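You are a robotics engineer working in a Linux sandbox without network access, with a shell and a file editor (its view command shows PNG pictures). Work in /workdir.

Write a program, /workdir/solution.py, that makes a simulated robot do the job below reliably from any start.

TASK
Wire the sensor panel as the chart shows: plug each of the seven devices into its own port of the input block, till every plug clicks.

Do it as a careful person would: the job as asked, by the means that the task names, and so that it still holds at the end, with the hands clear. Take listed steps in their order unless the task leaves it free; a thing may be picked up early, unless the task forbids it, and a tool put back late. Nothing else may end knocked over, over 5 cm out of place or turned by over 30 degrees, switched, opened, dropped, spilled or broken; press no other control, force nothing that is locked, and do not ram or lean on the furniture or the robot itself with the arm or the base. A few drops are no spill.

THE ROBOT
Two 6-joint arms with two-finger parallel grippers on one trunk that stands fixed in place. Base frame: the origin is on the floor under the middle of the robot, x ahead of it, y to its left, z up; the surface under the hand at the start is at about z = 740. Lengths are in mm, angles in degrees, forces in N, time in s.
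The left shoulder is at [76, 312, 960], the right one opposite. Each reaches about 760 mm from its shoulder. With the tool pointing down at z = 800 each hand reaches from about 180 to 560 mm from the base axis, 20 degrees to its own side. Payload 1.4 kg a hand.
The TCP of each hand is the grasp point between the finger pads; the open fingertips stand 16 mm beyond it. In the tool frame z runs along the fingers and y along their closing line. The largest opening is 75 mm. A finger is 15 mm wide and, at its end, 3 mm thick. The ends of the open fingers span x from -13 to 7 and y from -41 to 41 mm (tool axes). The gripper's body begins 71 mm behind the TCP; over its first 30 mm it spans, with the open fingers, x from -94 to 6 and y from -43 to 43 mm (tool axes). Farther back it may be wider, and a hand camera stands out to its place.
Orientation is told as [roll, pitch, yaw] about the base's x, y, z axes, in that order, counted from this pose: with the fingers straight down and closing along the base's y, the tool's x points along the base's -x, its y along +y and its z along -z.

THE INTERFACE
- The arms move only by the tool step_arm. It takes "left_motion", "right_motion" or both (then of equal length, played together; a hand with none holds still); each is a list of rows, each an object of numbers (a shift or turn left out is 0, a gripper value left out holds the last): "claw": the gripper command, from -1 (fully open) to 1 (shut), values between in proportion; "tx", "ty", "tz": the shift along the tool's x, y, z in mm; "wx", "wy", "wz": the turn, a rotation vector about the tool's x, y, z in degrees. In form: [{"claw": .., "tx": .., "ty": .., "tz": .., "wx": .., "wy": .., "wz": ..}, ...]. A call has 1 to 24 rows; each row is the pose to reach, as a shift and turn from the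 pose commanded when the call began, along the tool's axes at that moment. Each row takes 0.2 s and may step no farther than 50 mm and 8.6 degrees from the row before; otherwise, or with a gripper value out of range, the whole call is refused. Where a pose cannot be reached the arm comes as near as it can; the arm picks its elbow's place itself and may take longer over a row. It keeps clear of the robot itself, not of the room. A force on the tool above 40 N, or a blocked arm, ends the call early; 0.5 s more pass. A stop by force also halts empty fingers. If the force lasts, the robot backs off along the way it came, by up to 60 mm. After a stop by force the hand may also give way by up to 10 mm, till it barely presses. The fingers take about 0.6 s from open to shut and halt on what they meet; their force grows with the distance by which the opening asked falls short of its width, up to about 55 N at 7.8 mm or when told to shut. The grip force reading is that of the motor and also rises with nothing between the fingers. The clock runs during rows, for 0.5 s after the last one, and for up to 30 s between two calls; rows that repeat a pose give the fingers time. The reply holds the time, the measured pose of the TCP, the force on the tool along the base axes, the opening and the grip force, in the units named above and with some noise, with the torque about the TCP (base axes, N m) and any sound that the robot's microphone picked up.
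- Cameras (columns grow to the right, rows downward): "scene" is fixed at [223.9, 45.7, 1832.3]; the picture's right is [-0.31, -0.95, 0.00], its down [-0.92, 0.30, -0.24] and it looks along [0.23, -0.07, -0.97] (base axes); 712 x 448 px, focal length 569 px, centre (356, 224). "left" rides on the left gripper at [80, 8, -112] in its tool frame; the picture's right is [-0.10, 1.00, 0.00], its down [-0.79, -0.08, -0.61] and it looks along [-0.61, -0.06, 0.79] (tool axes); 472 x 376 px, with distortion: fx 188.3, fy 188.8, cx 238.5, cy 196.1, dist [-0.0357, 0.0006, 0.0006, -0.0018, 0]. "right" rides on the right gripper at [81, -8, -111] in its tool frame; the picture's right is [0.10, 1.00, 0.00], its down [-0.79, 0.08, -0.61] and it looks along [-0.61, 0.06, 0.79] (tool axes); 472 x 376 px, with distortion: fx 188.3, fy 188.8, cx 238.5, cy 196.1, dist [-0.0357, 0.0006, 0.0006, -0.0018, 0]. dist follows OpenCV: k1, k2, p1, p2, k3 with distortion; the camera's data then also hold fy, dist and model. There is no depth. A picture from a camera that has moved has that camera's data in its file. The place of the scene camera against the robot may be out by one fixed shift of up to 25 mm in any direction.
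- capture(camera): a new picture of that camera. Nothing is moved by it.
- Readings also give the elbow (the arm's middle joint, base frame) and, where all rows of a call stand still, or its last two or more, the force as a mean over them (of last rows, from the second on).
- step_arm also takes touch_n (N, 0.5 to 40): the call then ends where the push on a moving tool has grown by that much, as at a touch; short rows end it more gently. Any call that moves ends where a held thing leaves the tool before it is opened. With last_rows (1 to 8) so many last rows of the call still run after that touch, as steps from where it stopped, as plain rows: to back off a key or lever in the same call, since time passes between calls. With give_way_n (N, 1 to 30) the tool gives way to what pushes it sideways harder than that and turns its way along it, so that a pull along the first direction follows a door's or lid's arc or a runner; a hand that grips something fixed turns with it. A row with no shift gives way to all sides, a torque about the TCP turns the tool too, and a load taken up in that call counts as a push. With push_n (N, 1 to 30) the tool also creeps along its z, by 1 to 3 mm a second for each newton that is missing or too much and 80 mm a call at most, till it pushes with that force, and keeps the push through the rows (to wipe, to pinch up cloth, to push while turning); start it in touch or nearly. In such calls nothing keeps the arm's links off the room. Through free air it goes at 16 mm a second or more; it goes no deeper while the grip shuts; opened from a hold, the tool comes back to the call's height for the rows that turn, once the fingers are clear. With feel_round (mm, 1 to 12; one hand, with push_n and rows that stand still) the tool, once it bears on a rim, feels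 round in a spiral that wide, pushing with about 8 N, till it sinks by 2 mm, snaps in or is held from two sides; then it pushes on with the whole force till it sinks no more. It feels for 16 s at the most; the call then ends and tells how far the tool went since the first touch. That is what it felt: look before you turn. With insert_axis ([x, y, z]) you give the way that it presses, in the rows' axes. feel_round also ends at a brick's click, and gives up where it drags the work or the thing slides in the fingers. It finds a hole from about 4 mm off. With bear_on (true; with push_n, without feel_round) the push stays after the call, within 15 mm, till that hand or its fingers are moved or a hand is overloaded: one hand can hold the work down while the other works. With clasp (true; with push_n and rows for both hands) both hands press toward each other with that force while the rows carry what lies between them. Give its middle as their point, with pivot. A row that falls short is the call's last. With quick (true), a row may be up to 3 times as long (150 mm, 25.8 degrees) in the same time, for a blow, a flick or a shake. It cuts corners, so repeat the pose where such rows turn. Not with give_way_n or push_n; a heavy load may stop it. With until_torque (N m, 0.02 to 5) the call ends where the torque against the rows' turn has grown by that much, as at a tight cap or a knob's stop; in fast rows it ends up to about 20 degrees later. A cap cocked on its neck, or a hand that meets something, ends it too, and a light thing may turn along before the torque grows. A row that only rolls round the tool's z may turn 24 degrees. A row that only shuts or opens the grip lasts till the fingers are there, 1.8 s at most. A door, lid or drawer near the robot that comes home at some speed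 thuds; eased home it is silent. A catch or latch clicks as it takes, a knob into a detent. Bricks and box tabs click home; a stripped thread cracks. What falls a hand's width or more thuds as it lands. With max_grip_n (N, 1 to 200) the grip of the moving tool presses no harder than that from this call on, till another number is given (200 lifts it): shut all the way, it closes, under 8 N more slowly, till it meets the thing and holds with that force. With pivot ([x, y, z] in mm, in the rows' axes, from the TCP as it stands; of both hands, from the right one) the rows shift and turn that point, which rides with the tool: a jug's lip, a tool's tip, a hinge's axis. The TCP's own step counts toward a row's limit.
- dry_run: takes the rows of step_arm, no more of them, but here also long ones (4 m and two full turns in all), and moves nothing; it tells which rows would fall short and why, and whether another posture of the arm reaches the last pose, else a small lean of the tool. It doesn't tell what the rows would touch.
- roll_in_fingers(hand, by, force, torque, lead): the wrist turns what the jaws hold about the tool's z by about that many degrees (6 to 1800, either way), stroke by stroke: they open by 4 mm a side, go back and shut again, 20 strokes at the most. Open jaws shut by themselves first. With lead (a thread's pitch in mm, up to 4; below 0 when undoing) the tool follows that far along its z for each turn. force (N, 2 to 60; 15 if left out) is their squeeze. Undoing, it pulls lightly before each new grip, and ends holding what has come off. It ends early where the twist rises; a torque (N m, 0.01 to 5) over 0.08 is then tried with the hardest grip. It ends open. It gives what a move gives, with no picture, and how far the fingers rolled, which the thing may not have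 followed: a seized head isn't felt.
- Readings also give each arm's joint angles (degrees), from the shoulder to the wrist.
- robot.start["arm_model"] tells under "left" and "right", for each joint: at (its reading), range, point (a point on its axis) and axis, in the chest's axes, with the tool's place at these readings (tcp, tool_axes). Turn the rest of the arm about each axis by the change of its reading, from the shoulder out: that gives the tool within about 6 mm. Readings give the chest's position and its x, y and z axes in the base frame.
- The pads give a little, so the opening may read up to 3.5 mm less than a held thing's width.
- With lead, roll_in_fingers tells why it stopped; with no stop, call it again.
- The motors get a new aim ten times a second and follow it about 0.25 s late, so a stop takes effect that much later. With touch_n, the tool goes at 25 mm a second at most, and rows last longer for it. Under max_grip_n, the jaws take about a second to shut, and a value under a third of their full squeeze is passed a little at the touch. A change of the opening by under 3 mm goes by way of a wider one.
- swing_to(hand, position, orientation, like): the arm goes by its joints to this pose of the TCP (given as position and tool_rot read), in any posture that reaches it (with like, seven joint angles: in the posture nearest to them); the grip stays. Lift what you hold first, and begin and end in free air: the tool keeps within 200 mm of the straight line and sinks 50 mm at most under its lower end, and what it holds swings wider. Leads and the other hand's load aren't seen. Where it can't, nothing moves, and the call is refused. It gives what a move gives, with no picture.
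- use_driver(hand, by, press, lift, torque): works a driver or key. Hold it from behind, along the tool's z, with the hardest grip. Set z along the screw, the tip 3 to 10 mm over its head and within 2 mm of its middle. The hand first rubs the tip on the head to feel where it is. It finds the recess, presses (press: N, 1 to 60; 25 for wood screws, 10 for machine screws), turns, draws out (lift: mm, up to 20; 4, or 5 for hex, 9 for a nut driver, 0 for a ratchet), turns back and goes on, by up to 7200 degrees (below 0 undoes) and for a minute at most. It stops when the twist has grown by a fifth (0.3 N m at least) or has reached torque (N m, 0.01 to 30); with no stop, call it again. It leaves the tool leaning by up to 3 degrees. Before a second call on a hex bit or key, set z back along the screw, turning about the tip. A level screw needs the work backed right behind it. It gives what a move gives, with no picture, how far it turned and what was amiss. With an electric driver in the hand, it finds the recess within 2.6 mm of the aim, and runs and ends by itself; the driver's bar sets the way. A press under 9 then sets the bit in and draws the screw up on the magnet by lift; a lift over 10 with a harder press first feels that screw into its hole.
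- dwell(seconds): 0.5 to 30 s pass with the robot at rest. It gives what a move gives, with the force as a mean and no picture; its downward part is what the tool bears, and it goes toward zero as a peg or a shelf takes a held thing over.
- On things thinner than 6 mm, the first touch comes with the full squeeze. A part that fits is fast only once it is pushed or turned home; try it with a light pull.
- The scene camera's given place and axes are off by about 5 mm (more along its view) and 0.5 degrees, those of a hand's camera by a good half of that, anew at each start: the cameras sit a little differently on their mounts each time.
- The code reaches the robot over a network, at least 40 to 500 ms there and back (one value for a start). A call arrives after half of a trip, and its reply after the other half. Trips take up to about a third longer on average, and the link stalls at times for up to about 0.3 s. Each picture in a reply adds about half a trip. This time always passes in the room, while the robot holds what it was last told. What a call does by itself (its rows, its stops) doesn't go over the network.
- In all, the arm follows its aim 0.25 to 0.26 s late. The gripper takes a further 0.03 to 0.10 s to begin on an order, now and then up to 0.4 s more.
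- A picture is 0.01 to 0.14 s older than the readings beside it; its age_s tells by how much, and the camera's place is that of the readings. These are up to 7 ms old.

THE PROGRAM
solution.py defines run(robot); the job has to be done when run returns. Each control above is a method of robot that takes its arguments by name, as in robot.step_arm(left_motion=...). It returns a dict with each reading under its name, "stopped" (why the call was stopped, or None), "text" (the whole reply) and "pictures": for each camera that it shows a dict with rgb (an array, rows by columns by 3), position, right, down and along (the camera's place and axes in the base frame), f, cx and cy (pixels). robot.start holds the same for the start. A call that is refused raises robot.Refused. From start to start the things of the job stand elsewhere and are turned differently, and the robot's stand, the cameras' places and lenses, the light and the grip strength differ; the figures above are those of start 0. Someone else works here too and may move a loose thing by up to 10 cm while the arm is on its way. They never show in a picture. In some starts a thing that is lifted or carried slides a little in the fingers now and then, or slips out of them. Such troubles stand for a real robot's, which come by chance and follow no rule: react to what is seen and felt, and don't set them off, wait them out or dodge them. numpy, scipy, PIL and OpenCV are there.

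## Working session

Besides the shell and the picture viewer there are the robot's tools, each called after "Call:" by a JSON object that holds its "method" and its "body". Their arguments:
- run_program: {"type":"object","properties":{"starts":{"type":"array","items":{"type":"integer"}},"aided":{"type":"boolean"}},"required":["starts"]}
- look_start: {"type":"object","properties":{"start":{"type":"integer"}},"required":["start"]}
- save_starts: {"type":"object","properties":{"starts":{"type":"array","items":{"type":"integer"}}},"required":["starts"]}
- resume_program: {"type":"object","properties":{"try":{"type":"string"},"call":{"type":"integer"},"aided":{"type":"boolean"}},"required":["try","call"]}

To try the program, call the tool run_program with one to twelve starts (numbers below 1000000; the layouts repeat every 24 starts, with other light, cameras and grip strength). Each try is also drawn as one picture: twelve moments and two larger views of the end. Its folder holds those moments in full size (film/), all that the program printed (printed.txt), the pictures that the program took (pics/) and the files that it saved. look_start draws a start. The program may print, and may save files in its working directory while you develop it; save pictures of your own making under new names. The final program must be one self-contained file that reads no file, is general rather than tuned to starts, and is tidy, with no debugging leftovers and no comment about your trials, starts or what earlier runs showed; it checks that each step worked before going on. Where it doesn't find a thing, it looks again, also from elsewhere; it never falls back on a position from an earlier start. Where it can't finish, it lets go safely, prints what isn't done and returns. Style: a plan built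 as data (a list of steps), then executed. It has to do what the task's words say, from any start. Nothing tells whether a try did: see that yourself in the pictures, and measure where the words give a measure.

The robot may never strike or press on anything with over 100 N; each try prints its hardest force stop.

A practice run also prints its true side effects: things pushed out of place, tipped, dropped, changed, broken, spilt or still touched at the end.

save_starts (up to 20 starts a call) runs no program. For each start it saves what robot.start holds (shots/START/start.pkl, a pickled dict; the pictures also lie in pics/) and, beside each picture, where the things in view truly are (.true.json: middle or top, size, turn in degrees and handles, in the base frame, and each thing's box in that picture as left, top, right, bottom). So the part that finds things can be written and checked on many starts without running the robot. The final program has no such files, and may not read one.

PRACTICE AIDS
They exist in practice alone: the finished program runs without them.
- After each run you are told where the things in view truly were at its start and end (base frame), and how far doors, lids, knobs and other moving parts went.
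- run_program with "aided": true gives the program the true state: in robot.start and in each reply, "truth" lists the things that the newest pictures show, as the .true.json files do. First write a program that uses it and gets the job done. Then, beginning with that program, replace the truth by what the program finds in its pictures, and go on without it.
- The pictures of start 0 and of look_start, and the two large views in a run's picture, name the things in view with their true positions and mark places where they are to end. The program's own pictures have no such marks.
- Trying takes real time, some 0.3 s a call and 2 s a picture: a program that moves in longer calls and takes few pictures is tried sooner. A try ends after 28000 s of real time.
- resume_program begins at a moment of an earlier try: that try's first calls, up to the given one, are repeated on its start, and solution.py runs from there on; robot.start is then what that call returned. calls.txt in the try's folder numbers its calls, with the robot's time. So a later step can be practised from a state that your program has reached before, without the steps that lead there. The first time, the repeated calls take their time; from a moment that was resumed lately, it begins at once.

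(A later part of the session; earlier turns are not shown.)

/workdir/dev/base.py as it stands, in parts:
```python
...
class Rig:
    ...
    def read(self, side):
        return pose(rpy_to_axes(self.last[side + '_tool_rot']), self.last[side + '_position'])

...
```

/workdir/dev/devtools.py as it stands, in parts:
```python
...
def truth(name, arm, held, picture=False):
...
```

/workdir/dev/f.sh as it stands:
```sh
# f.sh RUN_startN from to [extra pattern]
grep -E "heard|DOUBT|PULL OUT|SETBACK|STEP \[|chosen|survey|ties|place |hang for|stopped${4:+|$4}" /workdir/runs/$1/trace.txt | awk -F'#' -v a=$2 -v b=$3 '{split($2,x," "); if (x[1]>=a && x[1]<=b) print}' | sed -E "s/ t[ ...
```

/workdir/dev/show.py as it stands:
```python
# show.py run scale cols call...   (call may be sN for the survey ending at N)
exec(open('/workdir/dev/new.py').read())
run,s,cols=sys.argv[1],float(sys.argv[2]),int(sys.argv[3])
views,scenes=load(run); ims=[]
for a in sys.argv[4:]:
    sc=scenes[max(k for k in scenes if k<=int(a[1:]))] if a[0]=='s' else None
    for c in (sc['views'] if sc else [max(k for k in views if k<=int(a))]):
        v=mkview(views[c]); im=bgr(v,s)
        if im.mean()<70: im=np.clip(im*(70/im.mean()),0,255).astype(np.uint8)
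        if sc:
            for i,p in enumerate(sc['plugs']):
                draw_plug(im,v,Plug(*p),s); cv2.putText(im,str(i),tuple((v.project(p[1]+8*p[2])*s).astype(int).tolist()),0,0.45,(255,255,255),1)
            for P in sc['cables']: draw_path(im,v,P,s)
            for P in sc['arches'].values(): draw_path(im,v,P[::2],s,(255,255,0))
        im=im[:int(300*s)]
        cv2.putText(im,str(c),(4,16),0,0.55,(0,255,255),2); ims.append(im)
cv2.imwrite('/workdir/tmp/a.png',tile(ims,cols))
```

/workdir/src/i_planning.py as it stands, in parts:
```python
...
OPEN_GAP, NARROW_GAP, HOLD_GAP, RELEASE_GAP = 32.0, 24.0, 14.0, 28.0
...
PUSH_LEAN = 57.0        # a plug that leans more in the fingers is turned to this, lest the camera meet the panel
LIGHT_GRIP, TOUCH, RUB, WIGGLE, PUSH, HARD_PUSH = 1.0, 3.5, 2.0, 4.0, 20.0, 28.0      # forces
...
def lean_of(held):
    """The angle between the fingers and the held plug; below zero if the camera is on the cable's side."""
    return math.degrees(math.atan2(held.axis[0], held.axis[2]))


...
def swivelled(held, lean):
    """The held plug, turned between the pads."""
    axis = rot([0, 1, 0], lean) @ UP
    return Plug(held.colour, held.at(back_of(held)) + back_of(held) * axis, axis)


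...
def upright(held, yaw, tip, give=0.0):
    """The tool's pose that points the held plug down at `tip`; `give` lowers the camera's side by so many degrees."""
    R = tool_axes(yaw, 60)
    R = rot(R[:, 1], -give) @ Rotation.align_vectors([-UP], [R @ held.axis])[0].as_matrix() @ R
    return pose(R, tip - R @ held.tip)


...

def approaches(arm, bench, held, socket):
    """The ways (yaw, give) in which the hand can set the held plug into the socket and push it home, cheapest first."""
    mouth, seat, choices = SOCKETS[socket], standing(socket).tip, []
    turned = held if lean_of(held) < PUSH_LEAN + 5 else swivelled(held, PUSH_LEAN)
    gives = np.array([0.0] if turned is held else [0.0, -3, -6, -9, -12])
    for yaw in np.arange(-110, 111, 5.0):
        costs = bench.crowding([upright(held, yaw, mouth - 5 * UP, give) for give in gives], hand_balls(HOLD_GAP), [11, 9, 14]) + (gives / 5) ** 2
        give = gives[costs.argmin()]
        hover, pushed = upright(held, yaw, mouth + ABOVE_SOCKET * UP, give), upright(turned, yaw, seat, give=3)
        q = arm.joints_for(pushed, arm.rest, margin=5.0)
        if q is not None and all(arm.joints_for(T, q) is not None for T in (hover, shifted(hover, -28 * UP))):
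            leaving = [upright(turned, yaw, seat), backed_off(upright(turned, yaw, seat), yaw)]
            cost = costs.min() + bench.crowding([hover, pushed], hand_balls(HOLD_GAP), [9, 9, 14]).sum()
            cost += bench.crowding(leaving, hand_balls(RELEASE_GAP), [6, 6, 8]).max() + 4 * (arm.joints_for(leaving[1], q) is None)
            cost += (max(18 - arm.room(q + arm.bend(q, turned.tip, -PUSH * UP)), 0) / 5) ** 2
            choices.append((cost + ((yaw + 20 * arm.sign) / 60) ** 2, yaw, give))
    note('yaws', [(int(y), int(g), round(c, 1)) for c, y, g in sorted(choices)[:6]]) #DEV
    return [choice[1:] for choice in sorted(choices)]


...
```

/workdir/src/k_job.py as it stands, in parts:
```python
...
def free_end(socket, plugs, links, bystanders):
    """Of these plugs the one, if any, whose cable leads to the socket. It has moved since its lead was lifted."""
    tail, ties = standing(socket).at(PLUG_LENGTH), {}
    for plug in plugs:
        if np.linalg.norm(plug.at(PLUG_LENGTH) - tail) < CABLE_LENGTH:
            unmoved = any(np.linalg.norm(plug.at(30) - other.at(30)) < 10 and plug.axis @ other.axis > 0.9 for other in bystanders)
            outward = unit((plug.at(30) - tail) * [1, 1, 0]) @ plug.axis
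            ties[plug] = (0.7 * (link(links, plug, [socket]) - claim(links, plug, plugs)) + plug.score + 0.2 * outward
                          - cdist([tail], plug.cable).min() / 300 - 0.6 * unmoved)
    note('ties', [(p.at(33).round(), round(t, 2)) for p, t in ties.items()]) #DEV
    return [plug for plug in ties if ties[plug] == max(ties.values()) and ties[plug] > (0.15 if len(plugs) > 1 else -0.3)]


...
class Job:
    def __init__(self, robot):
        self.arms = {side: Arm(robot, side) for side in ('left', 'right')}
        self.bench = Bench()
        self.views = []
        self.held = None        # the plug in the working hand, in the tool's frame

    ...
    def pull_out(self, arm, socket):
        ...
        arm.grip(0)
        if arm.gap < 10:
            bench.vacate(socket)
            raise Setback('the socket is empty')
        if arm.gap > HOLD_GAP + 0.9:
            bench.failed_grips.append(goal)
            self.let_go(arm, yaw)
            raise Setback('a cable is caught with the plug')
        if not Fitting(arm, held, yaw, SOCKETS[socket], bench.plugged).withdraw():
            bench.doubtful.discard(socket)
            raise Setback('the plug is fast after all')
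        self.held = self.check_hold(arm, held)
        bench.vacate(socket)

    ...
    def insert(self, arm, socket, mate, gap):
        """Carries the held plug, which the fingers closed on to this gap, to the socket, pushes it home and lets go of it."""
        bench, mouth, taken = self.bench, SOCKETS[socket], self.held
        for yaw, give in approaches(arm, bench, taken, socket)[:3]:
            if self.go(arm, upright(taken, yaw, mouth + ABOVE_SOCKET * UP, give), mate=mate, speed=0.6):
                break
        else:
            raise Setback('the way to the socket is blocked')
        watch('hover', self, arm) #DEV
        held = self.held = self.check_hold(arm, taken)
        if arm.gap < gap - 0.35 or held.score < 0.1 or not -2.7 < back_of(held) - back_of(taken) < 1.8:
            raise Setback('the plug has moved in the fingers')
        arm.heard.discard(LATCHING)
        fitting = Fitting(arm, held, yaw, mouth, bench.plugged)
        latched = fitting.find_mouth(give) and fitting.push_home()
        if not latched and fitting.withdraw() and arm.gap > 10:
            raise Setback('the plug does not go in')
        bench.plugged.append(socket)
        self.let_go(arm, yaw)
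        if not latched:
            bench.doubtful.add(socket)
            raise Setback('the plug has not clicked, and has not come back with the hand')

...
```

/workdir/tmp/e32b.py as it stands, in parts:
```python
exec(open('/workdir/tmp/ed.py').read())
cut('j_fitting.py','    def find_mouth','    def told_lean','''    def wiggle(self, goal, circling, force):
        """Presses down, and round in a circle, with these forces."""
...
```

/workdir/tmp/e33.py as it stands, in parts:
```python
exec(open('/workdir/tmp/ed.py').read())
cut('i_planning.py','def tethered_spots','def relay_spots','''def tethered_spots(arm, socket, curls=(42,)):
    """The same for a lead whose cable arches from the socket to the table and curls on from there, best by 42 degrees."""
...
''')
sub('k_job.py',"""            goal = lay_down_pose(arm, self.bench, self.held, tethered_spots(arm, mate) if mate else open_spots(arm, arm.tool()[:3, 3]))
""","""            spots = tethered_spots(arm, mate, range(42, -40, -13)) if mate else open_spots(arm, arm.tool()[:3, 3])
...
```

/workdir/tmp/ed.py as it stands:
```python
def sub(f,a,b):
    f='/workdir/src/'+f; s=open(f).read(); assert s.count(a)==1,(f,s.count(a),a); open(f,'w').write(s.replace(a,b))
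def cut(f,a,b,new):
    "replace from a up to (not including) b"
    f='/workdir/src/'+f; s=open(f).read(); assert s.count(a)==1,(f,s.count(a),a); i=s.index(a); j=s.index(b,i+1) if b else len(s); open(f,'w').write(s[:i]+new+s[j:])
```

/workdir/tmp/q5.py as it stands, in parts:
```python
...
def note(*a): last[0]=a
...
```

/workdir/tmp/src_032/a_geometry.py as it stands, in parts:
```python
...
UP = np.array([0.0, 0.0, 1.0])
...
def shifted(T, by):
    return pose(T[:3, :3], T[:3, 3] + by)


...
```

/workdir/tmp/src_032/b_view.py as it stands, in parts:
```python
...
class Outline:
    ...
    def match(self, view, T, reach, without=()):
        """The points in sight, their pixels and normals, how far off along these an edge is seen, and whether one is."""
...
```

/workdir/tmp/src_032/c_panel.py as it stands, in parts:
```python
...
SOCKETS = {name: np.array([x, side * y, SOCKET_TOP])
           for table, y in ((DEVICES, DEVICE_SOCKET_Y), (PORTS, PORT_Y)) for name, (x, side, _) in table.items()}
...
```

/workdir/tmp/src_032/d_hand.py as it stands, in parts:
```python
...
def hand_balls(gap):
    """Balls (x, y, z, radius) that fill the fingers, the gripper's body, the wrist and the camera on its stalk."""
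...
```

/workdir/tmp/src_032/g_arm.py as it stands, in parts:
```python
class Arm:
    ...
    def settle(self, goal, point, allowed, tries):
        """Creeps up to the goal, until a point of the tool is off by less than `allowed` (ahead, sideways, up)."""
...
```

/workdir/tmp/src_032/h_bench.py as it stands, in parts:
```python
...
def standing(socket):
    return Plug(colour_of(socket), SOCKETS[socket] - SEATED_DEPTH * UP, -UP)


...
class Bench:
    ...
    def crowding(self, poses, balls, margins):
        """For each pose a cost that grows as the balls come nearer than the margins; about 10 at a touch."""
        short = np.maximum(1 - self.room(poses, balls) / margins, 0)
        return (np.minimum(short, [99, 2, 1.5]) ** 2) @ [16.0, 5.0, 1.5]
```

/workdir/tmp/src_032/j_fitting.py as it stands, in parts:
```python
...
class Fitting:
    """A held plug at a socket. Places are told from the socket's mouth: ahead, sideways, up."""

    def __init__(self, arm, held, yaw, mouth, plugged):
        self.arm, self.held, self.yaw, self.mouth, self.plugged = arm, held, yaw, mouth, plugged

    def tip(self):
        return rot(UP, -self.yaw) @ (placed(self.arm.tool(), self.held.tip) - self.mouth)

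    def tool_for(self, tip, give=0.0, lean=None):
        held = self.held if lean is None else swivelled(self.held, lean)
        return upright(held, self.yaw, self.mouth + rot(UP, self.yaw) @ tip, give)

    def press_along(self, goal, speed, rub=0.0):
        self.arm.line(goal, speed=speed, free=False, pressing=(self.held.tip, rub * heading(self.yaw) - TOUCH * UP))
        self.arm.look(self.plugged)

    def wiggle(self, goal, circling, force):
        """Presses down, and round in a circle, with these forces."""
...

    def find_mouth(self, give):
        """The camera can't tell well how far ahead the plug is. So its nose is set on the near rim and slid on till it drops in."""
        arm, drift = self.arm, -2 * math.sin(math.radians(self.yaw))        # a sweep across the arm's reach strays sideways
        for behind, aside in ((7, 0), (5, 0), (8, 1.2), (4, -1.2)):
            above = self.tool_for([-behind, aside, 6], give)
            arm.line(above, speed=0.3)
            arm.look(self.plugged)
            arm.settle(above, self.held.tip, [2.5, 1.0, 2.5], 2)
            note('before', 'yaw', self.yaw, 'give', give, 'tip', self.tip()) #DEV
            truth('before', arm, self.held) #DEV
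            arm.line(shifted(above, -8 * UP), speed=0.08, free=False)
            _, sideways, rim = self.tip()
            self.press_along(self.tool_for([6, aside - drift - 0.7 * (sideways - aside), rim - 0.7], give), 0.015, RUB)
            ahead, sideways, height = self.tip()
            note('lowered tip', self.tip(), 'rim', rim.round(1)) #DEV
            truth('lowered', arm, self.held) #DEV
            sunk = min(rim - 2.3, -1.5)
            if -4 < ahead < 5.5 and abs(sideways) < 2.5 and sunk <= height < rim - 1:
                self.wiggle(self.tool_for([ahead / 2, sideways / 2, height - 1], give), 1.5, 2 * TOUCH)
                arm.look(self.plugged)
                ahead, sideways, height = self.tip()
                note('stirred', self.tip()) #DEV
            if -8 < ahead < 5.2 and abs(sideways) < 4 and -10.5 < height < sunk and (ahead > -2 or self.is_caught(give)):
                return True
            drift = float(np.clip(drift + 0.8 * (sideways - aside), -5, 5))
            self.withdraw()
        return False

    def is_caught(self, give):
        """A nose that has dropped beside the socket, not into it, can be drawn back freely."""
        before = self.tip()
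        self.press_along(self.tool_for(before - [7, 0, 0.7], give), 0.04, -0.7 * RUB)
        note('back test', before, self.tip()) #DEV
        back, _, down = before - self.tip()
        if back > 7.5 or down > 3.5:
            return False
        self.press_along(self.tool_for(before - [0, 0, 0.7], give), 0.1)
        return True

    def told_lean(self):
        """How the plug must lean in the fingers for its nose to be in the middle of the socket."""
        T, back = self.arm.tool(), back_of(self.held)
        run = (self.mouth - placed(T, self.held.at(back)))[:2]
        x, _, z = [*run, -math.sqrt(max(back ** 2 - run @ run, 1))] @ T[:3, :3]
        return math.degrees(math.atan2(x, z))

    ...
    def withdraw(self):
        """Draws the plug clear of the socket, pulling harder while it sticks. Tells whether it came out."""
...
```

View /workdir/tmp/a.png

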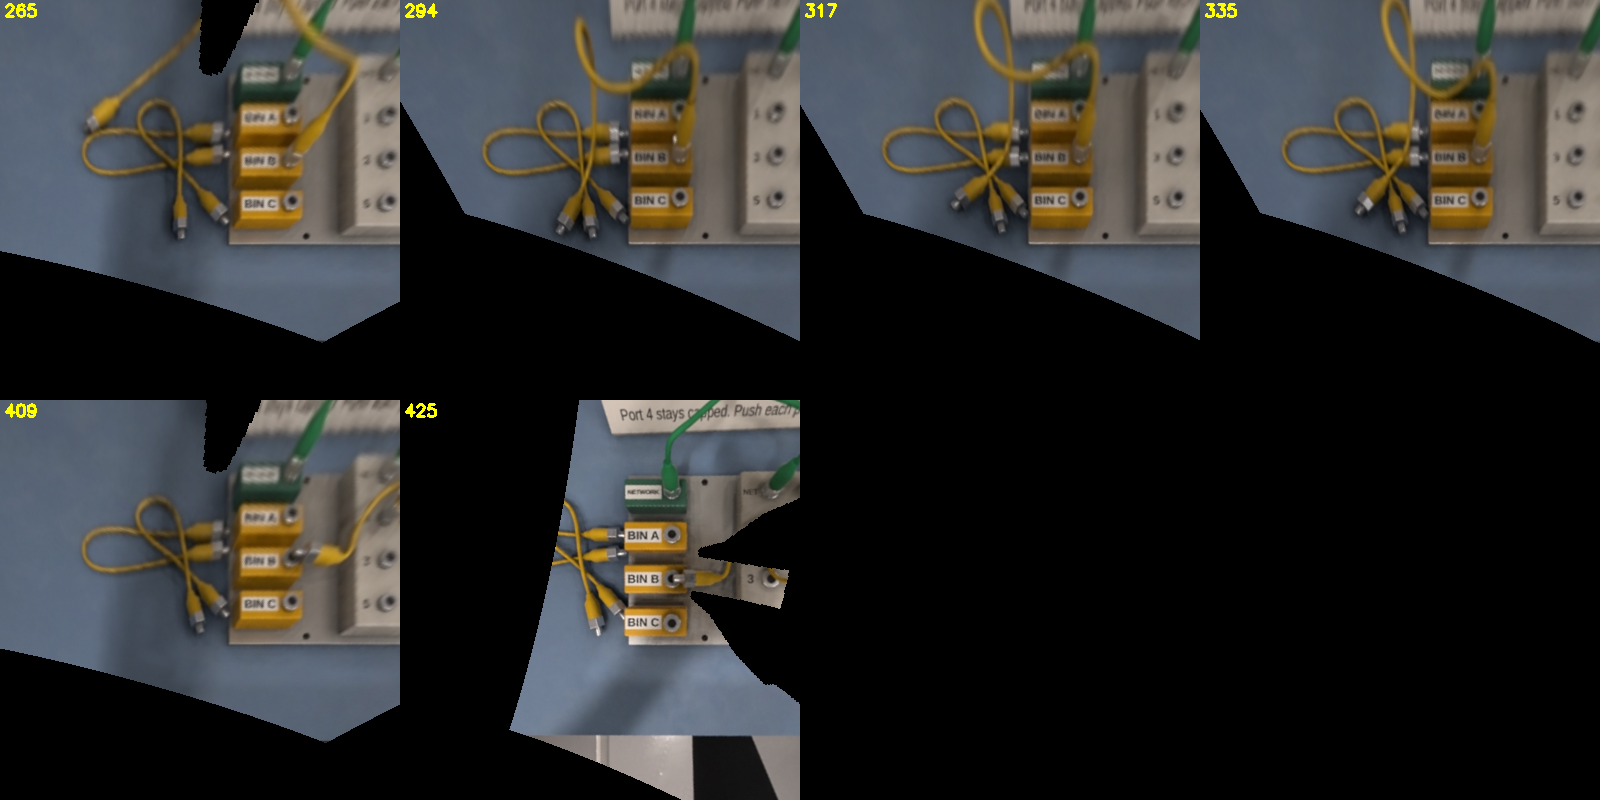

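```bash
cd /workdir; for a in "032_start40 336 387" "032_start47 718 765" "032_start45 74 122" "032_start37 112 160" "032_start43 600 644" "032_start46 535 586"; do echo == $a; W=150 dev/f.sh $a "before|lowered|stirred|lean |back test|hold gap" | grep -v "place\|SETBACK\|hang" | sed -E 's/before yaw [-0-9.]+ give [-0-9.]+ tip/B/; s/lowered tip/L/' | tr '\n' ' ' | sed 's/#[0-9]* B/\n  B/g'; echo; done; python3 dev/show.py 032_start40 2 3 345 350 352 >/dev/null; cp tmp/a.png tmp/b1.png;  python3 dev/show.py 032_start47 2 3 729 734 736; cp tmp/a.png tmp/b2.png; python3 dev/show.py 032_start45 2 3 84 88 97; cp tmp/a.png tmp/b3.png; python3 -c "
import cv2,numpy as np
ims=[cv2.imread(f'/workdir/tmp/b{i}.png') for i in (1,2,3)]
print([i.shape for i in ims]); w=ims[0].shape[1]//3
cv2.imwrite('/workdir/tmp/a.png',np.vstack([np.hstack([i[150:480,k*w+280:k*w+680] for k in range(3)]) for i in ims]))"
```

```text
== 032_start40 336 387
#337 held back 33.0 deep 2.0 side 0.6 lean 59 score 0.72 #340 hold gap 14.3 slide 0.3 score 0.41 tip [29.5 0. 26.5] #343 hold gap 14.3 slide -1.9 score 0.27 tip [27.9 0. 25.5] 
  B [-6.5 -0.6 5.2] #350 L [ 3.7 0.3 -0.8] rim 1.3 #352 stirred [ 3.6 0.5 -1. ] 
  B [-3.8 -0.7 7.6] #359 L [ 3.6 0.4 -0.8] rim 1.4 #361 stirred [ 3.3 0.6 -0.9] 
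  B [-8.2 1.2 5.2] #370 L [ 3.5 0.5 -0.9] rim 1.3 #372 stirred [ 3.3 0.7 -1. ] 
  B [-5.3 -0.5 4.3] #381 L [ 3.7 0.5 -0.6] rim 1.4 #383 stirred [ 3.4 0.6 -0.8] 
== 032_start47 718 765
#721 held back 32.2 deep 6.0 side -0.5 lean 50 score 0.51 #724 hold gap 14.3 slide 0.2 score 0.32 tip [28.5 -0. 27.4] #727 hold gap 14.3 slide -0.1 score 0.31 tip [28.5 -0. 27.4] 
  B [-6.9 -0.5 5.4] #734 L [ 4. -0.1 0.8] rim 1.6 
  B [-7.1 0.1 5.5] #742 L [ 3.5 -0.3 -0. ] rim 1.8 #744 stirred [ 3.4 -0.3 -0.4] 
  B [-8.9 1.9 7.5] #752 L [4.5 4.1 2.2] rim 1.4 
  B [-6.2 -0.4 6.3] #759 L [ 3.4 -0.4 -0.3] rim 1.2 #761 stirred [ 3.3 -0.4 -0.7] 
== 032_start45 74 122
#75 held back 31.5 deep 5.4 side -3.0 lean 52 score 0.69 #78 hold gap 14.2 slide -0.5 score 0.35 tip [27.7 -0. 25.9] #81 hold gap 14.2 slide -0.9 score 0.26 tip [27. -0. 25.3] 
  B [-5.9 1.6 7. ] #89 L [ 6.9 0.4 -0.1] rim 3.1 
  B [-4. 1.5 6.8] #99 L [ 6.9 0.5 -0.6] rim 0.4 
  B [-8. 2.8 6.5] #109 L [ 7. 0.4 -0.7] rim 1.4 
  B [-4.3 -0.5 4.7] #118 L [6.6 0.4 0.1] rim 0.8 
== 032_start37 112 160
#114 held back 34.4 deep -0.7 side 5.2 lean 57 score 0.42 #117 hold gap 14.3 slide 0.1 score 0.56 tip [28.7 0. 30.2] #122 hold gap 14.3 slide -1.0 score 0.39 tip [27.8 0. 29.6] 
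  B [-6. 0.3 7.1] #130 L [11.3 0.4 5.4] rim 5.7 
  B [-6.2 -0.1 5.1] #138 L [ 8.5 -1.3 2.5] rim 5.6 
  B [-6.7 -0.2 6.4] #148 L [ 7.3 -1.8 0.6] rim 6.1 
  B [-5. -0.5 5. ] #156 L [ 9.2 -0.2 4.2] rim 5.8 
== 032_start43 600 644
#602 held back 35.7 deep 1.6 side -2.2 lean 59 score 0.66 #605 hold gap 14.0 slide -0.7 score 0.34 tip [30.8 0. 27.7] #609 hold gap 14.0 slide -0.2 score 0.33 tip [30.6 0. 27.6] 
  B [-6.9 -0.7 5.9] #616 L [ 7.2 -3.4 4.8] rim 4.7 
  B [-4.8 -0.1 6.1] #623 L [3.3 3.1 0.3] rim 4.6 
  B [-8.7 1.5 5.7] #631 L [5.2 5.1 1.1] rim 4.4 
  B [-4.1 -1.6 6.3] #640 L [7.9 0.6 0.3] rim 4.7 
== 032_start46 535 586
#538 held back 33.7 deep -0.2 side -0.7 lean 58 score 0.64 #541 hold gap 14.2 slide -0.9 score 0.36 tip [27.8 0. 28.4] #545 hold gap 14.2 slide -0.7 score 0.28 tip [27.2 0. 28. ] 
  B [-7.1 0.3 4.7] #552 L [-7.5 0.4 -0. ] rim 1.0 
  B [-3.6 -0.9 5.8] #560 L [ 5.4 -0. -1.2] rim 1.5 #562 stirred [ 5.2 -0.1 -1.8] 
  B [-7.6 1.1 7.3] #571 L [-8.8 1.8 -4. ] rim 0.0 
  B [-2.4 -0.2 5.6] #580 L [ 5.4 -0. -0.9] rim 1.0 #582 stirred [ 5.3 -0.1 -1.8] 
[(600, 2832, 3), (600, 2832, 3), (600, 2832, 3)]
```

View /workdir/tmp/a.png

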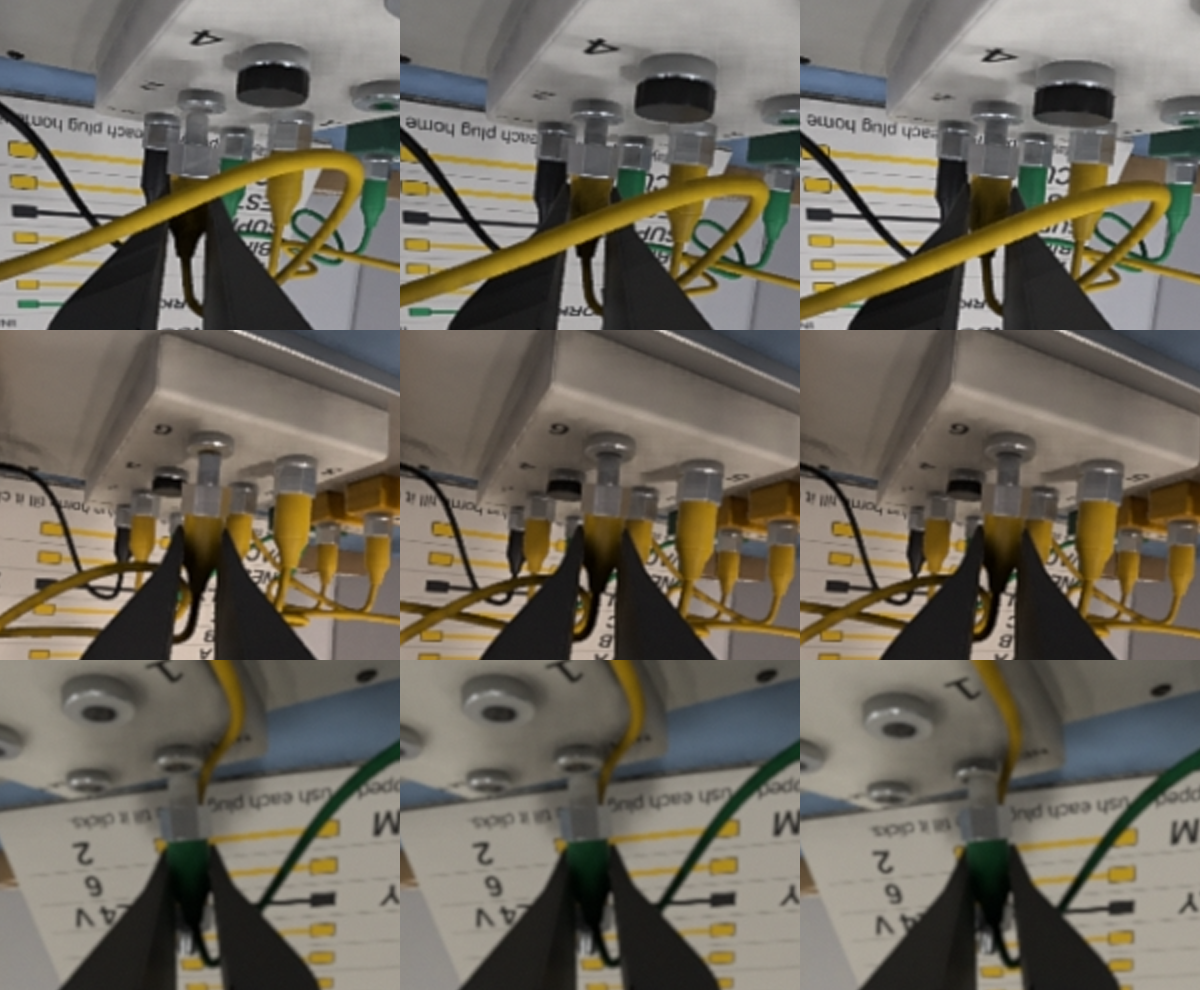

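```bash
cd /workdir; cat > tmp/q6.py <<'E'
import re,glob,numpy as np,sys
def nums(s): return [float(x) for x in re.findall(r'-?\d+\.?\d*(?:e-?\d+)?',s)]
for d in sorted(glob.glob('/workdir/runs/'+sys.argv[1]+'*')):
    line=''
    for l in list(open(d+'/trace.txt'))+['#0 t0 c0 === STEP']:
        m=re.match(r'#(\d+) t\d+ c\d+ +(.*)',l)
        if not m: continue
        c,t=m.groups()
        if t.startswith(('=== STEP','SETBACK')):
            if line.count('L')>1 or 'S(' in line or 'B(' in line: print(d[-2:],sock,line.replace('-0.0','0.0'))
            line=''
            if t.startswith('=== STEP ['): sock=re.findall(r"'(.*)'",t)[0]
        if t.startswith('lowered'): n=nums(t); line+=f'{"" if line else "#"+c} L({n[0]:.1f},{n[1]:.0f},{n[2]:.1f}|{n[3]:.1f})'
        if t.startswith('stirred'): n=nums(t); line+=f'S({n[0]:.1f},{n[2]:.1f})'
        if t.startswith('back test'): n=nums(t); line+=f'B({n[0]-n[3]:.1f},{n[2]-n[5]:.1f})'
        if t.startswith('lean'): line+=' in'
        if t.startswith('pressed'): line+='C' if t.endswith('True') else 'p'
E
python3 tmp/q6.py 032 | grep -v "^[^L]*L([^)]*)B([^)]*) inp*C$"; python3 tmp/q6.py 032 | grep -o "B([^)]*)" | tr '\n' ' '
```

```text
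36 NEST #815 L(4.9,-3,0.3|0.5) L(2.5,1,-3.2|-0.6) inC
37 SUPPLY #130 L(11.3,0,5.4|5.7) L(8.5,-1,2.5|5.6) L(7.3,-2,0.6|6.1) L(9.2,-0,4.2|5.8)
37 BIN B #570 L(5.2,-2,-0.3|-0.6) L(1.1,1,-3.7|-0.9) inC
37 NEST #905 L(3.0,-3,0.1|1.2) L(2.9,-2,0.1|0.9) L(-1.5,0,-2.3|0.8) inC
38 SUPPLY #154 L(6.3,2,0.1|-0.7) L(-1.2,0,-4.9|-0.1) inC
39 BIN A #407 L(3.3,2,-0.5|-0.1) L(-0.6,0,-3.8|0.1) inC
39 5 #546 L(5.5,-4,-0.6|-0.4) L(-0.8,0,-6.2|-0.4) inC
39 NEST #585 L(-1.0,0,-2.5|-0.7)S(-1.2,-5.8) inC
40 2 #350 L(3.7,0,-0.8|1.3)S(3.6,-1.0) L(3.6,0,-0.8|1.4)S(3.3,-0.9) L(3.5,0,-0.9|1.3)S(3.3,-1.0) L(3.7,0,-0.6|1.4)S(3.4,-0.8)
41 SUPPLY #130 L(-2.1,-1,-4.1|0.5)B(0.3,-0.2) inC
41 NEST #596 L(3.8,-4,0.0|1.5) L(-0.1,0,-1.4|0.8)S(-0.4,-5.2) inpppppppppp
41 NEST #659 L(1.4,-1,-0.4|0.9)S(1.2,-2.9) inC
42 NETWORK #56 L(6.6,1,-1.1|-0.2) L(-1.2,0,-5.7|0.0) inC
42 24 V #203 L(3.4,-0,-2.4|-0.2)S(2.8,-2.4) L(2.9,-0,-2.3|0.0)S(2.4,-2.3) inC
43 NET #140 L(-7.5,-1,-5.2|-1.2)B(-0.2,-0.3) inppp
43 2 #424 L(7.6,-0,-0.9|0.1) L(-0.2,-0,-5.5|0.0) inC
43 NEST #616 L(7.2,-3,4.8|4.7) L(3.3,3,0.3|4.6) L(5.2,5,1.1|4.4) L(7.9,1,0.3|4.7)
44 2 #352 L(7.8,-1,-0.1|-0.3) L(-0.6,-0,-5.8|-0.5) inpC
45 NET #89 L(6.9,0,-0.1|3.1) L(6.9,0,-0.6|0.4) L(7.0,0,-0.7|1.4) L(6.6,0,0.1|0.8)
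45 1 #319 L(1.0,1,-2.6|-0.7)S(-0.8,-3.7) inpppppppppp
45 5 #634 L(2.0,0,-2.4|-1.0)S(1.6,-2.4) L(1.4,0,-2.6|-1.4)S(0.3,-2.6) L(1.1,1,-3.0|-0.7) inC
46 1 #358 L(-5.9,37,-14.8|-11.0) L(-0.5,19,-5.8|-5.0) L(1.2,-0,-4.5|-0.4) inpppC
46 BIN A #552 L(-7.5,0,0.0|1.0) L(5.4,-0,-1.2|1.5)S(5.2,-1.8) L(-8.8,2,-4.0|0.0) L(5.4,-0,-0.9|1.0)S(5.3,-1.8)
46 NEST #863 L(1.0,-0,-2.8|-0.7)S(0.5,-4.7) inC
46 6 #906 L(5.7,4,0.3|-0.2) L(3.0,-0,-2.1|0.0)S(2.8,-2.6) inppppC
47 NETWORK #55 L(5.6,3,1.3|1.9) L(-4.1,0,-5.4|0.5)B(0.7,-1.7) inC
47 6 #734 L(4.0,-0,0.8|1.6) L(3.5,-0,0.0|1.8)S(3.4,-0.4) L(4.5,4,2.2|1.4) L(3.4,-0,-0.3|1.2)S(3.3,-0.7)
47 6 #796 L(2.7,-0,-1.8|0.4)S(2.5,-3.3) inC
B(-0.4,0.6) B(0.7,-2.1) B(0.6,0.0) B(-0.4,0.3) B(2.0,-4.7) B(0.3,-0.2) B(0.2,0.2) B(-0.2,-0.3) B(0.1,0.7) B(3.3,0.1) B(1.4,-0.3) B(0.8,-2.9) B(0.4,0.1) B(0.5,0.0) B(1.4,-0.3) B(0.7,-1.7) B(0.7,-4.0) B(3.5,-5.5) B(2.4,-4.7) B(0.3,0.3) 
```

```bash
cd /workdir; cat > tmp/e33b.py <<'E'
exec(open('/workdir/tmp/ed.py').read())
cut('i_planning.py','def approaches','        hover, pushed','''def least_give(bench, held, yaw, mouth):
    """How far the held plug has to slant at the socket's mouth for the hand to keep clear of the panel, and the cost."""
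    gives = np.array([0.0] if lean_of(held) < PUSH_LEAN + 5 else [0.0, -3, -6, -9, -12])
    costs = bench.crowding([upright(held, yaw, mouth - 5 * UP, give) for give in gives], hand_balls(HOLD_GAP), [11, 9, 14]) + (gives / 5) ** 2
    return gives[costs.argmin()], costs.min()


def approaches(arm, bench, held, socket):
    """The ways (yaw, give) in which the hand can set the held plug into the socket and push it home, cheapest first."""
    mouth, seat, choices = SOCKETS[socket], standing(socket).tip, []
    turned = held if lean_of(held) < PUSH_LEAN + 5 else swivelled(held, PUSH_LEAN)
    for yaw in np.arange(-110, 111, 5.0):
        give, cost = least_give(bench, held, yaw, mouth)
''')
sub('i_planning.py',"cost = costs.min() + bench.crowding([hover","cost += bench.crowding([hover")
sub('j_fitting.py','''    def __init__(self, arm, held, yaw, mouth, plugged):
        self.arm, self.held, self.yaw, self.mouth, self.plugged = arm, held, yaw, mouth, plugged
''','''    def __init__(self, arm, bench, held, yaw, socket):
        self.arm, self.bench, self.held, self.yaw, self.mouth = arm, bench, held, yaw, SOCKETS[socket]

    def look(self):
        self.arm.look(self.bench.plugged)
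''')
sub('j_fitting.py','''        self.arm.look(self.plugged)

    def wiggle''','''        self.look()

    def wiggle''')
cut('j_fitting.py','    def find_mouth','    def is_caught','''    def find_mouth(self, give):
        """The camera can't tell well how far ahead the plug is. So its nose is set on the near rim and slid on till it drops in."""
        arm, drift = self.arm, -2 * math.sin(math.radians(self.yaw))        # a sweep across the arm's reach strays sideways
        for behind, aside, farthest in ((7, 0, 5), (5, 0, 8), (8, 1.2, 8), (4, -1.2, 8)):
            above = self.tool_for([-behind, aside, 6], give)
            arm.line(above, speed=0.3)
            self.look()
            arm.settle(above, self.held.tip, [2.5, 1.0, 2.5], 2)
            note('before', 'yaw', self.yaw, 'give', give, 'tip', self.tip()) #DEV
            truth('before', arm, self.held) #DEV
            if np.linalg.norm(self.tip() - [-behind, aside, 6]) > 10:       # something holds the hand back
                break
            arm.line(shifted(above, -8 * UP), speed=0.08, free=False)
            _, sideways, rim = self.tip()
            self.press_along(self.tool_for([6, aside - drift - 0.7 * (sideways - aside), rim - 0.7], give), 0.015, RUB)
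            ahead, sideways, height = self.tip()
            note('lowered tip', self.tip(), 'rim', rim.round(1)) #DEV
            truth('lowered', arm, self.held) #DEV
            sunk = min(rim - 2.3, -1.5)
            if -8 < ahead < 5.2 and abs(sideways) < 4 and -10.5 < height < sunk and (ahead > -2 or self.is_caught(give)):
                return True
            if -4 < ahead < farthest and abs(sideways) < 2.5 and sunk - 1 < height < min(rim - 0.7, 1.2) and self.unwedge(sunk):
                return True
            drift = float(np.clip(drift + 0.8 * (sideways - aside), -5, 5))
            self.withdraw()
        return False

    def unwedge(self, sunk):
        """A nose that sticks in the mouth tells how the plug truly leans. Rights the plug, and tells whether it then sinks."""
        supposed, self.held = self.held, swivelled(self.held, self.told_lean())
        goal = self.tool_for([0, 0, self.tip()[2] - 1], least_give(self.bench, self.held, self.yaw, self.mouth)[0])
        self.arm.line(goal, speed=0.1, free=False, pressing=(self.held.tip, -TOUCH * UP))
        self.wiggle(goal, 1.5, 2 * TOUCH)
        self.look()
        note('stirred', self.tip(), round(lean_of(supposed)), round(lean_of(self.held))) #DEV
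        ahead, sideways, height = self.tip()
        if math.hypot(ahead, sideways) < 4 and height < sunk:
            return True
        self.held = supposed
        return False

''')
sub('k_job.py',"Fitting(arm, held, yaw, SOCKETS[socket], bench.plugged).withdraw()","Fitting(arm, bench, held, yaw, socket).withdraw()")
sub('k_job.py',"Fitting(arm, held, yaw, mouth, bench.plugged)","Fitting(arm, bench, held, yaw, socket)")
sub('k_job.py',"""    return [plug for plug in ties if ties[plug] == max(ties.values()) and ties[plug] > (0.15 if len(plugs) > 1 else -0.3)]
""","""    likely = [plug for plug in ties if ties[plug] > (0.15 if len(plugs) > 1 else -0.3)]
    return sorted(likely, key=lambda plug: ties[plug] + 2 * min(plug.score, 0.5))[-1:]
""")
E
python3 tmp/e33b.py; grep -n "self.plugged" src/j_fitting.py;  W=220 dev/f.sh 032_start37 316 640 "pressed|stood|pulled|hold gap|at grip|held back" | grep -v "STEP\|ties" | cut -c1-170; python3 dev/plan.py 032_start37 4 l 327 392 416 439 470 491 536 595
```

```text
#327 survey [(0,y,0.79,-72,228,8,-105,0),(1,y,0.79,-96,246,8,-143,0),(2,y,0.7,2,294,8,-86,0),(3,y,0.63,42,304,8,-85,0),(4,y,0.65,6,370,8,102,0),(5,y,0.32,3,336,8,-68,0)] 
#327 chosen [ 67. 8. -10. 32.]
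#333 at grip,tool off [-0.1 -0.4 1.3] tips 1.4
#333 held back 32.5 deep -0.3 side 0.0 lean 67 score 0.62
#336 hold gap 14.0 slide 1.9 score 0.37 tip [31.5 0. 24.9]
#339 hold gap 14.0 slide -0.0 score 0.41 tip [31.5 0. 24.9]
#349 stood up,lean 59 tip [-0. 0.7 -6.4] gap 15.2
#351 stood up,lean 51 tip [-0. 1. -6.2] gap 15.2
#353 pressed 1 False F [-12.3,5.7,21.8] tip [ 1.5 1.7 -13.3] False
#354 pressed 1 True F [-12.5,6.2,23.7] tip [ 3.8 2.3 -14.3] False
#355 pressed 6 False F [-6.0,3.5,19.0] tip [ 6.1 1.1 -13.2] False
#359 stood up,lean 54 tip [-0. 0.9 -9.6] gap 15.5
#361 stood up,lean 46 tip [-0. 0.8 -9.6] gap 15.5
#363 pressed 3 False F [-12.9,6.7,30.8] tip [ -2. 3.3 -21.9] False
#364 pressed 3 True F [-14.3,7.3,27.1] tip [ 2.7 3. -21.5] False
#365 pressed 9 False F [-7.8,5.3,26.9] tip [ 6.3 1.5 -22.4] False
#366 pressed 9 True F [-6.3,3.6,16.9] tip [ 8.6 2.3 -17.2] False
#367 left F [-1.4,1.1,0.6] gap 14.4 [stopped in row 10 (left hand): the arm was blocked; the commanded pose is now the measured one]
#367 pressed 15 False F [-1.4,1.1,0.6] tip [ 11.4 0.8 -10. ] False
#368 left F [-0.7,0.1,0.6] gap 14.4 [stopped in row 19 (left hand): the arm was blocked; the commanded pose is now the measured one]
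#368 pressed 15 True F [-0.7,0.1,0.6] tip [ 11.6 0.8 -10.2] False
#369 pressed -3 False F [-9.3,3.8,22.5] tip [ 5.5 2.6 -19.7] False
#371 pulled 3 [ 10.3 2.2 -11.3]
#372 pulled 10 [ 9.4 0.9 -8.5]
#373 pulled 16 [37.7 -6.9 56.6]
#375 SETBACK 1 the plug does not go in
#375 place [-110. 287. 8.] 147 5.2
#392 survey [(0,y,0.73,42,304,8,-86,0),(1,y,0.7,3,294,8,-90,0),(2,y,0.51,-100,252,14,178,-17),(3,y,0.35,-70,239,8,-103,0),(4,y,0.46,4,344,8,90,0)] {(0,1): 0.71,(2,3): 0.8
#392 chosen [63. 0. 0. 32.]
#399 at grip,tool off [ 2.4 -2.4 1.1] tips 1.1
#399 held back 37.5 deep 1.9 side -1.8 lean 63 score 0.41
#402 hold gap 3.7 slide 3.3 score 0.27 tip [37.1 0. 27.9]
#402 SETBACK 1 the plug is not in the fingers
#416 survey [(0,y,0.7,13,262,8,-88,0),(1,y,0.55,-96,252,12,178,-11),(2,y,0.66,41,263,8,-98,0),(3,y,0.54,-55,238,8,-105,0)] {(1,3): 0.91,(3,1): 0.92}
#416 SETBACK 1 no plug can be taken
#429 survey [(0,y,0.56,-96,252,12,179,-10),(1,y,0.66,41,263,8,-98,0),(2,y,0.55,-55,238,8,-106,0),(3,y,0.7,13,262,8,-87,0)] {(0,2): 0.9,(2,0): 0.92,(3,1): 0.74}
#429 DOUBT {BIN B} empty []
#429 PULL OUT BIN B
#434 at grip,tool off [2.3 1. 0.9] tips 51.2
#434 held back 34.9 deep 1.8 side -1.7 lean 55 score 0.0
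#436 pulled 3 [-1.1 -0. -7.7]
#437 pulled 10 [-2.2 -0.4 -5.5]
#438 left F [-0.4,0.7,-2.0] gap 14.0 [heard: pop]
#438 pulled 16 [42. 0.2 63.3]
#440 hold gap 14.0 slide 3.8 score 0.49 tip [32.8 0. 31.6]
#440 hang for [-75. 302. 8.] 8.5 radius 250.0 give 0 [-35. -21. 112. 44. 53. -29.]
#444 hold gap 14.0 slide -0.0 score 0.45 tip [32.8 -0. 31.5]
#455 left F [-5.6,1.8,19.7] gap 13.9 [heard: snap]
#455 pressed 1 False F [-5.6,1.8,19.7] tip [ -3.1 -0.1 -14.1] True
#470 survey [(0,y,0.64,-79,240,8,-144,0),(1,y,0.57,-56,237,8,-108,0),(2,y,0.68,-2,212,12,156,-10),(3,y,0.66,41,263,8,-97,0),(4,y,0.71,14,261,8,-87,0)] {(0,1): 0.91,(1,0):
#470 chosen [73. 8. 0. 24.]
#477 at grip,tool off [ 0.1 -2.1 8.9] tips 9.6
#477 SETBACK 1 a finger stands on something
#491 survey [(0,y,0.7,13,261,8,-88,0),(1,y,0.67,-10,218,11,158,-7),(2,y,0.66,41,262,8,-98,0),(3,y,0.64,-79,240,8,-144,0),(4,y,0.56,-56,237,8,-108,0)] {(3,4): 0.91,(4,3): 
#491 chosen [70. -8. 10. 32.]
#498 at grip,tool off [-3.3 4.3 2.1] tips 2.8
#498 held back 35.7 deep 1.8 side 2.6 lean 69 score 0.38
#501 hold gap 14.1 slide 5.8 score 0.44 tip [39.4 0. 24.3]
#504 hold gap 14.0 slide 0.1 score 0.22 tip [39.5 0. 24.4]
#513 stood up,lean 53 tip [ 0. -1. -10.8] gap 15.0
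#515 pressed 1 False F [-6.6,4.1,16.0] tip [ 0.7 -1.2 -25.2] False
#517 pulled 3 [ 9.6 -2.1 -3.1]
#518 pulled 10 [38.6 -5.5 53.4]
#519 SETBACK 1 the plug does not go in
#519 place [-93. 295. 8.] 141 5.0
#536 survey [(0,y,0.66,41,262,8,-98,0),(1,y,0.59,-108,240,8,-176,0),(2,y,0.71,14,261,8,-87,0),(3,y,0.43,-73,220,8,-109,0),(4,y,0.33,6,330,10,107,16)] {(0,2): 0.79,(1,3): 
#536 SETBACK 1 no plug can be taken
#549 survey [(0,y,0.67,41,262,8,-97,0),(1,y,0.59,-108,240,8,-177,0),(2,y,0.71,14,261,8,-88,0),(3,y,0.43,-73,220,8,-109,0),(4,y,0.3,6,329,10,104,14)] {(0,2): 0.73,(1,3): 0
#549 DOUBT {BIN B} empty []
#549 PULL OUT BIN B
#554 at grip,tool off [-0.5 -2.1 0.5] tips 50.8
#554 held back 34.5 deep -0.7 side 2.1 lean 55 score 0.0
#556 pulled 3 [ 0.8 0.1 -8.2]
#557 left F [-0.4,1.0,-3.5] gap 14.0 [heard: pop]
#557 pulled 10 [18. -4.1 28.6]
#559 hold gap 14.0 slide 0.7 score 0.36 tip [28.4 0. 31.7]
#559 hang for [-110. 287. 8.] 10.8 radius 250.0 give 0 [-39. -31. 118. 51. 50. -32.]
#563 hold gap 14.0 slide -0.1 score 0.34 tip [28.4 0. 31.7]
#571 pulled 3 [11.1 -2.4 15.5]
#580 left F [-1.8,1.9,18.6] gap 14.0 [heard: snap]
#580 pressed 1 False F [-1.8,1.9,18.6] tip [ -1.4 1.4 -14.7] True
#595 survey [(0,y,0.62,-91,248,8,27,0),(1,y,0.67,41,262,8,-98,0),(2,y,0.45,-72,220,8,-110,0),(3,y,0.7,13,261,8,-88,0),(4,y,0.32,-91,224,8,-141,0)] {(1,3): 0.79,(2,4): 0.9
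#595 chosen [100. -15. 180. 20. 34.]
#601 at grip,tool off [ 0.53 -0.28 0.64] tips 0.6
#601 held back 33.9 deep 1.2 side 0.4 lean -80 score 0.57
#604 hold gap 14.0 slide -0.4 score 0.35 tip [-32.8 -0. 18. ]
#604 SETBACK 1 the grip is not fit for a socket
#604 place [-19. 309. 8.] 117 16.2
#621 survey [(0,y,0.75,-32,307,18,73,-22),(1,y,0.66,41,262,8,-98,0),(2,y,0.58,-91,223,8,-138,0),(3,y,0.7,13,261,8,-89,0),(4,y,0.37,-72,218,8,-111,11),(5,y,0.31,8,324,8,95
#621 chosen [45. 0. 0. 32.]
#628 at grip,tool off [ 1.3 -2.9 -1.6] tips 9.1
#628 held back 35.4 deep 4.9 side -2.1 lean 45 score 0.68
#631 hold gap 14.0 slide 0.4 score 0.46 tip [28.9 0. 32.8]
#634 hold gap 13.9 slide -0.0 score 0.49 tip [28.9 0. 32.7]
```

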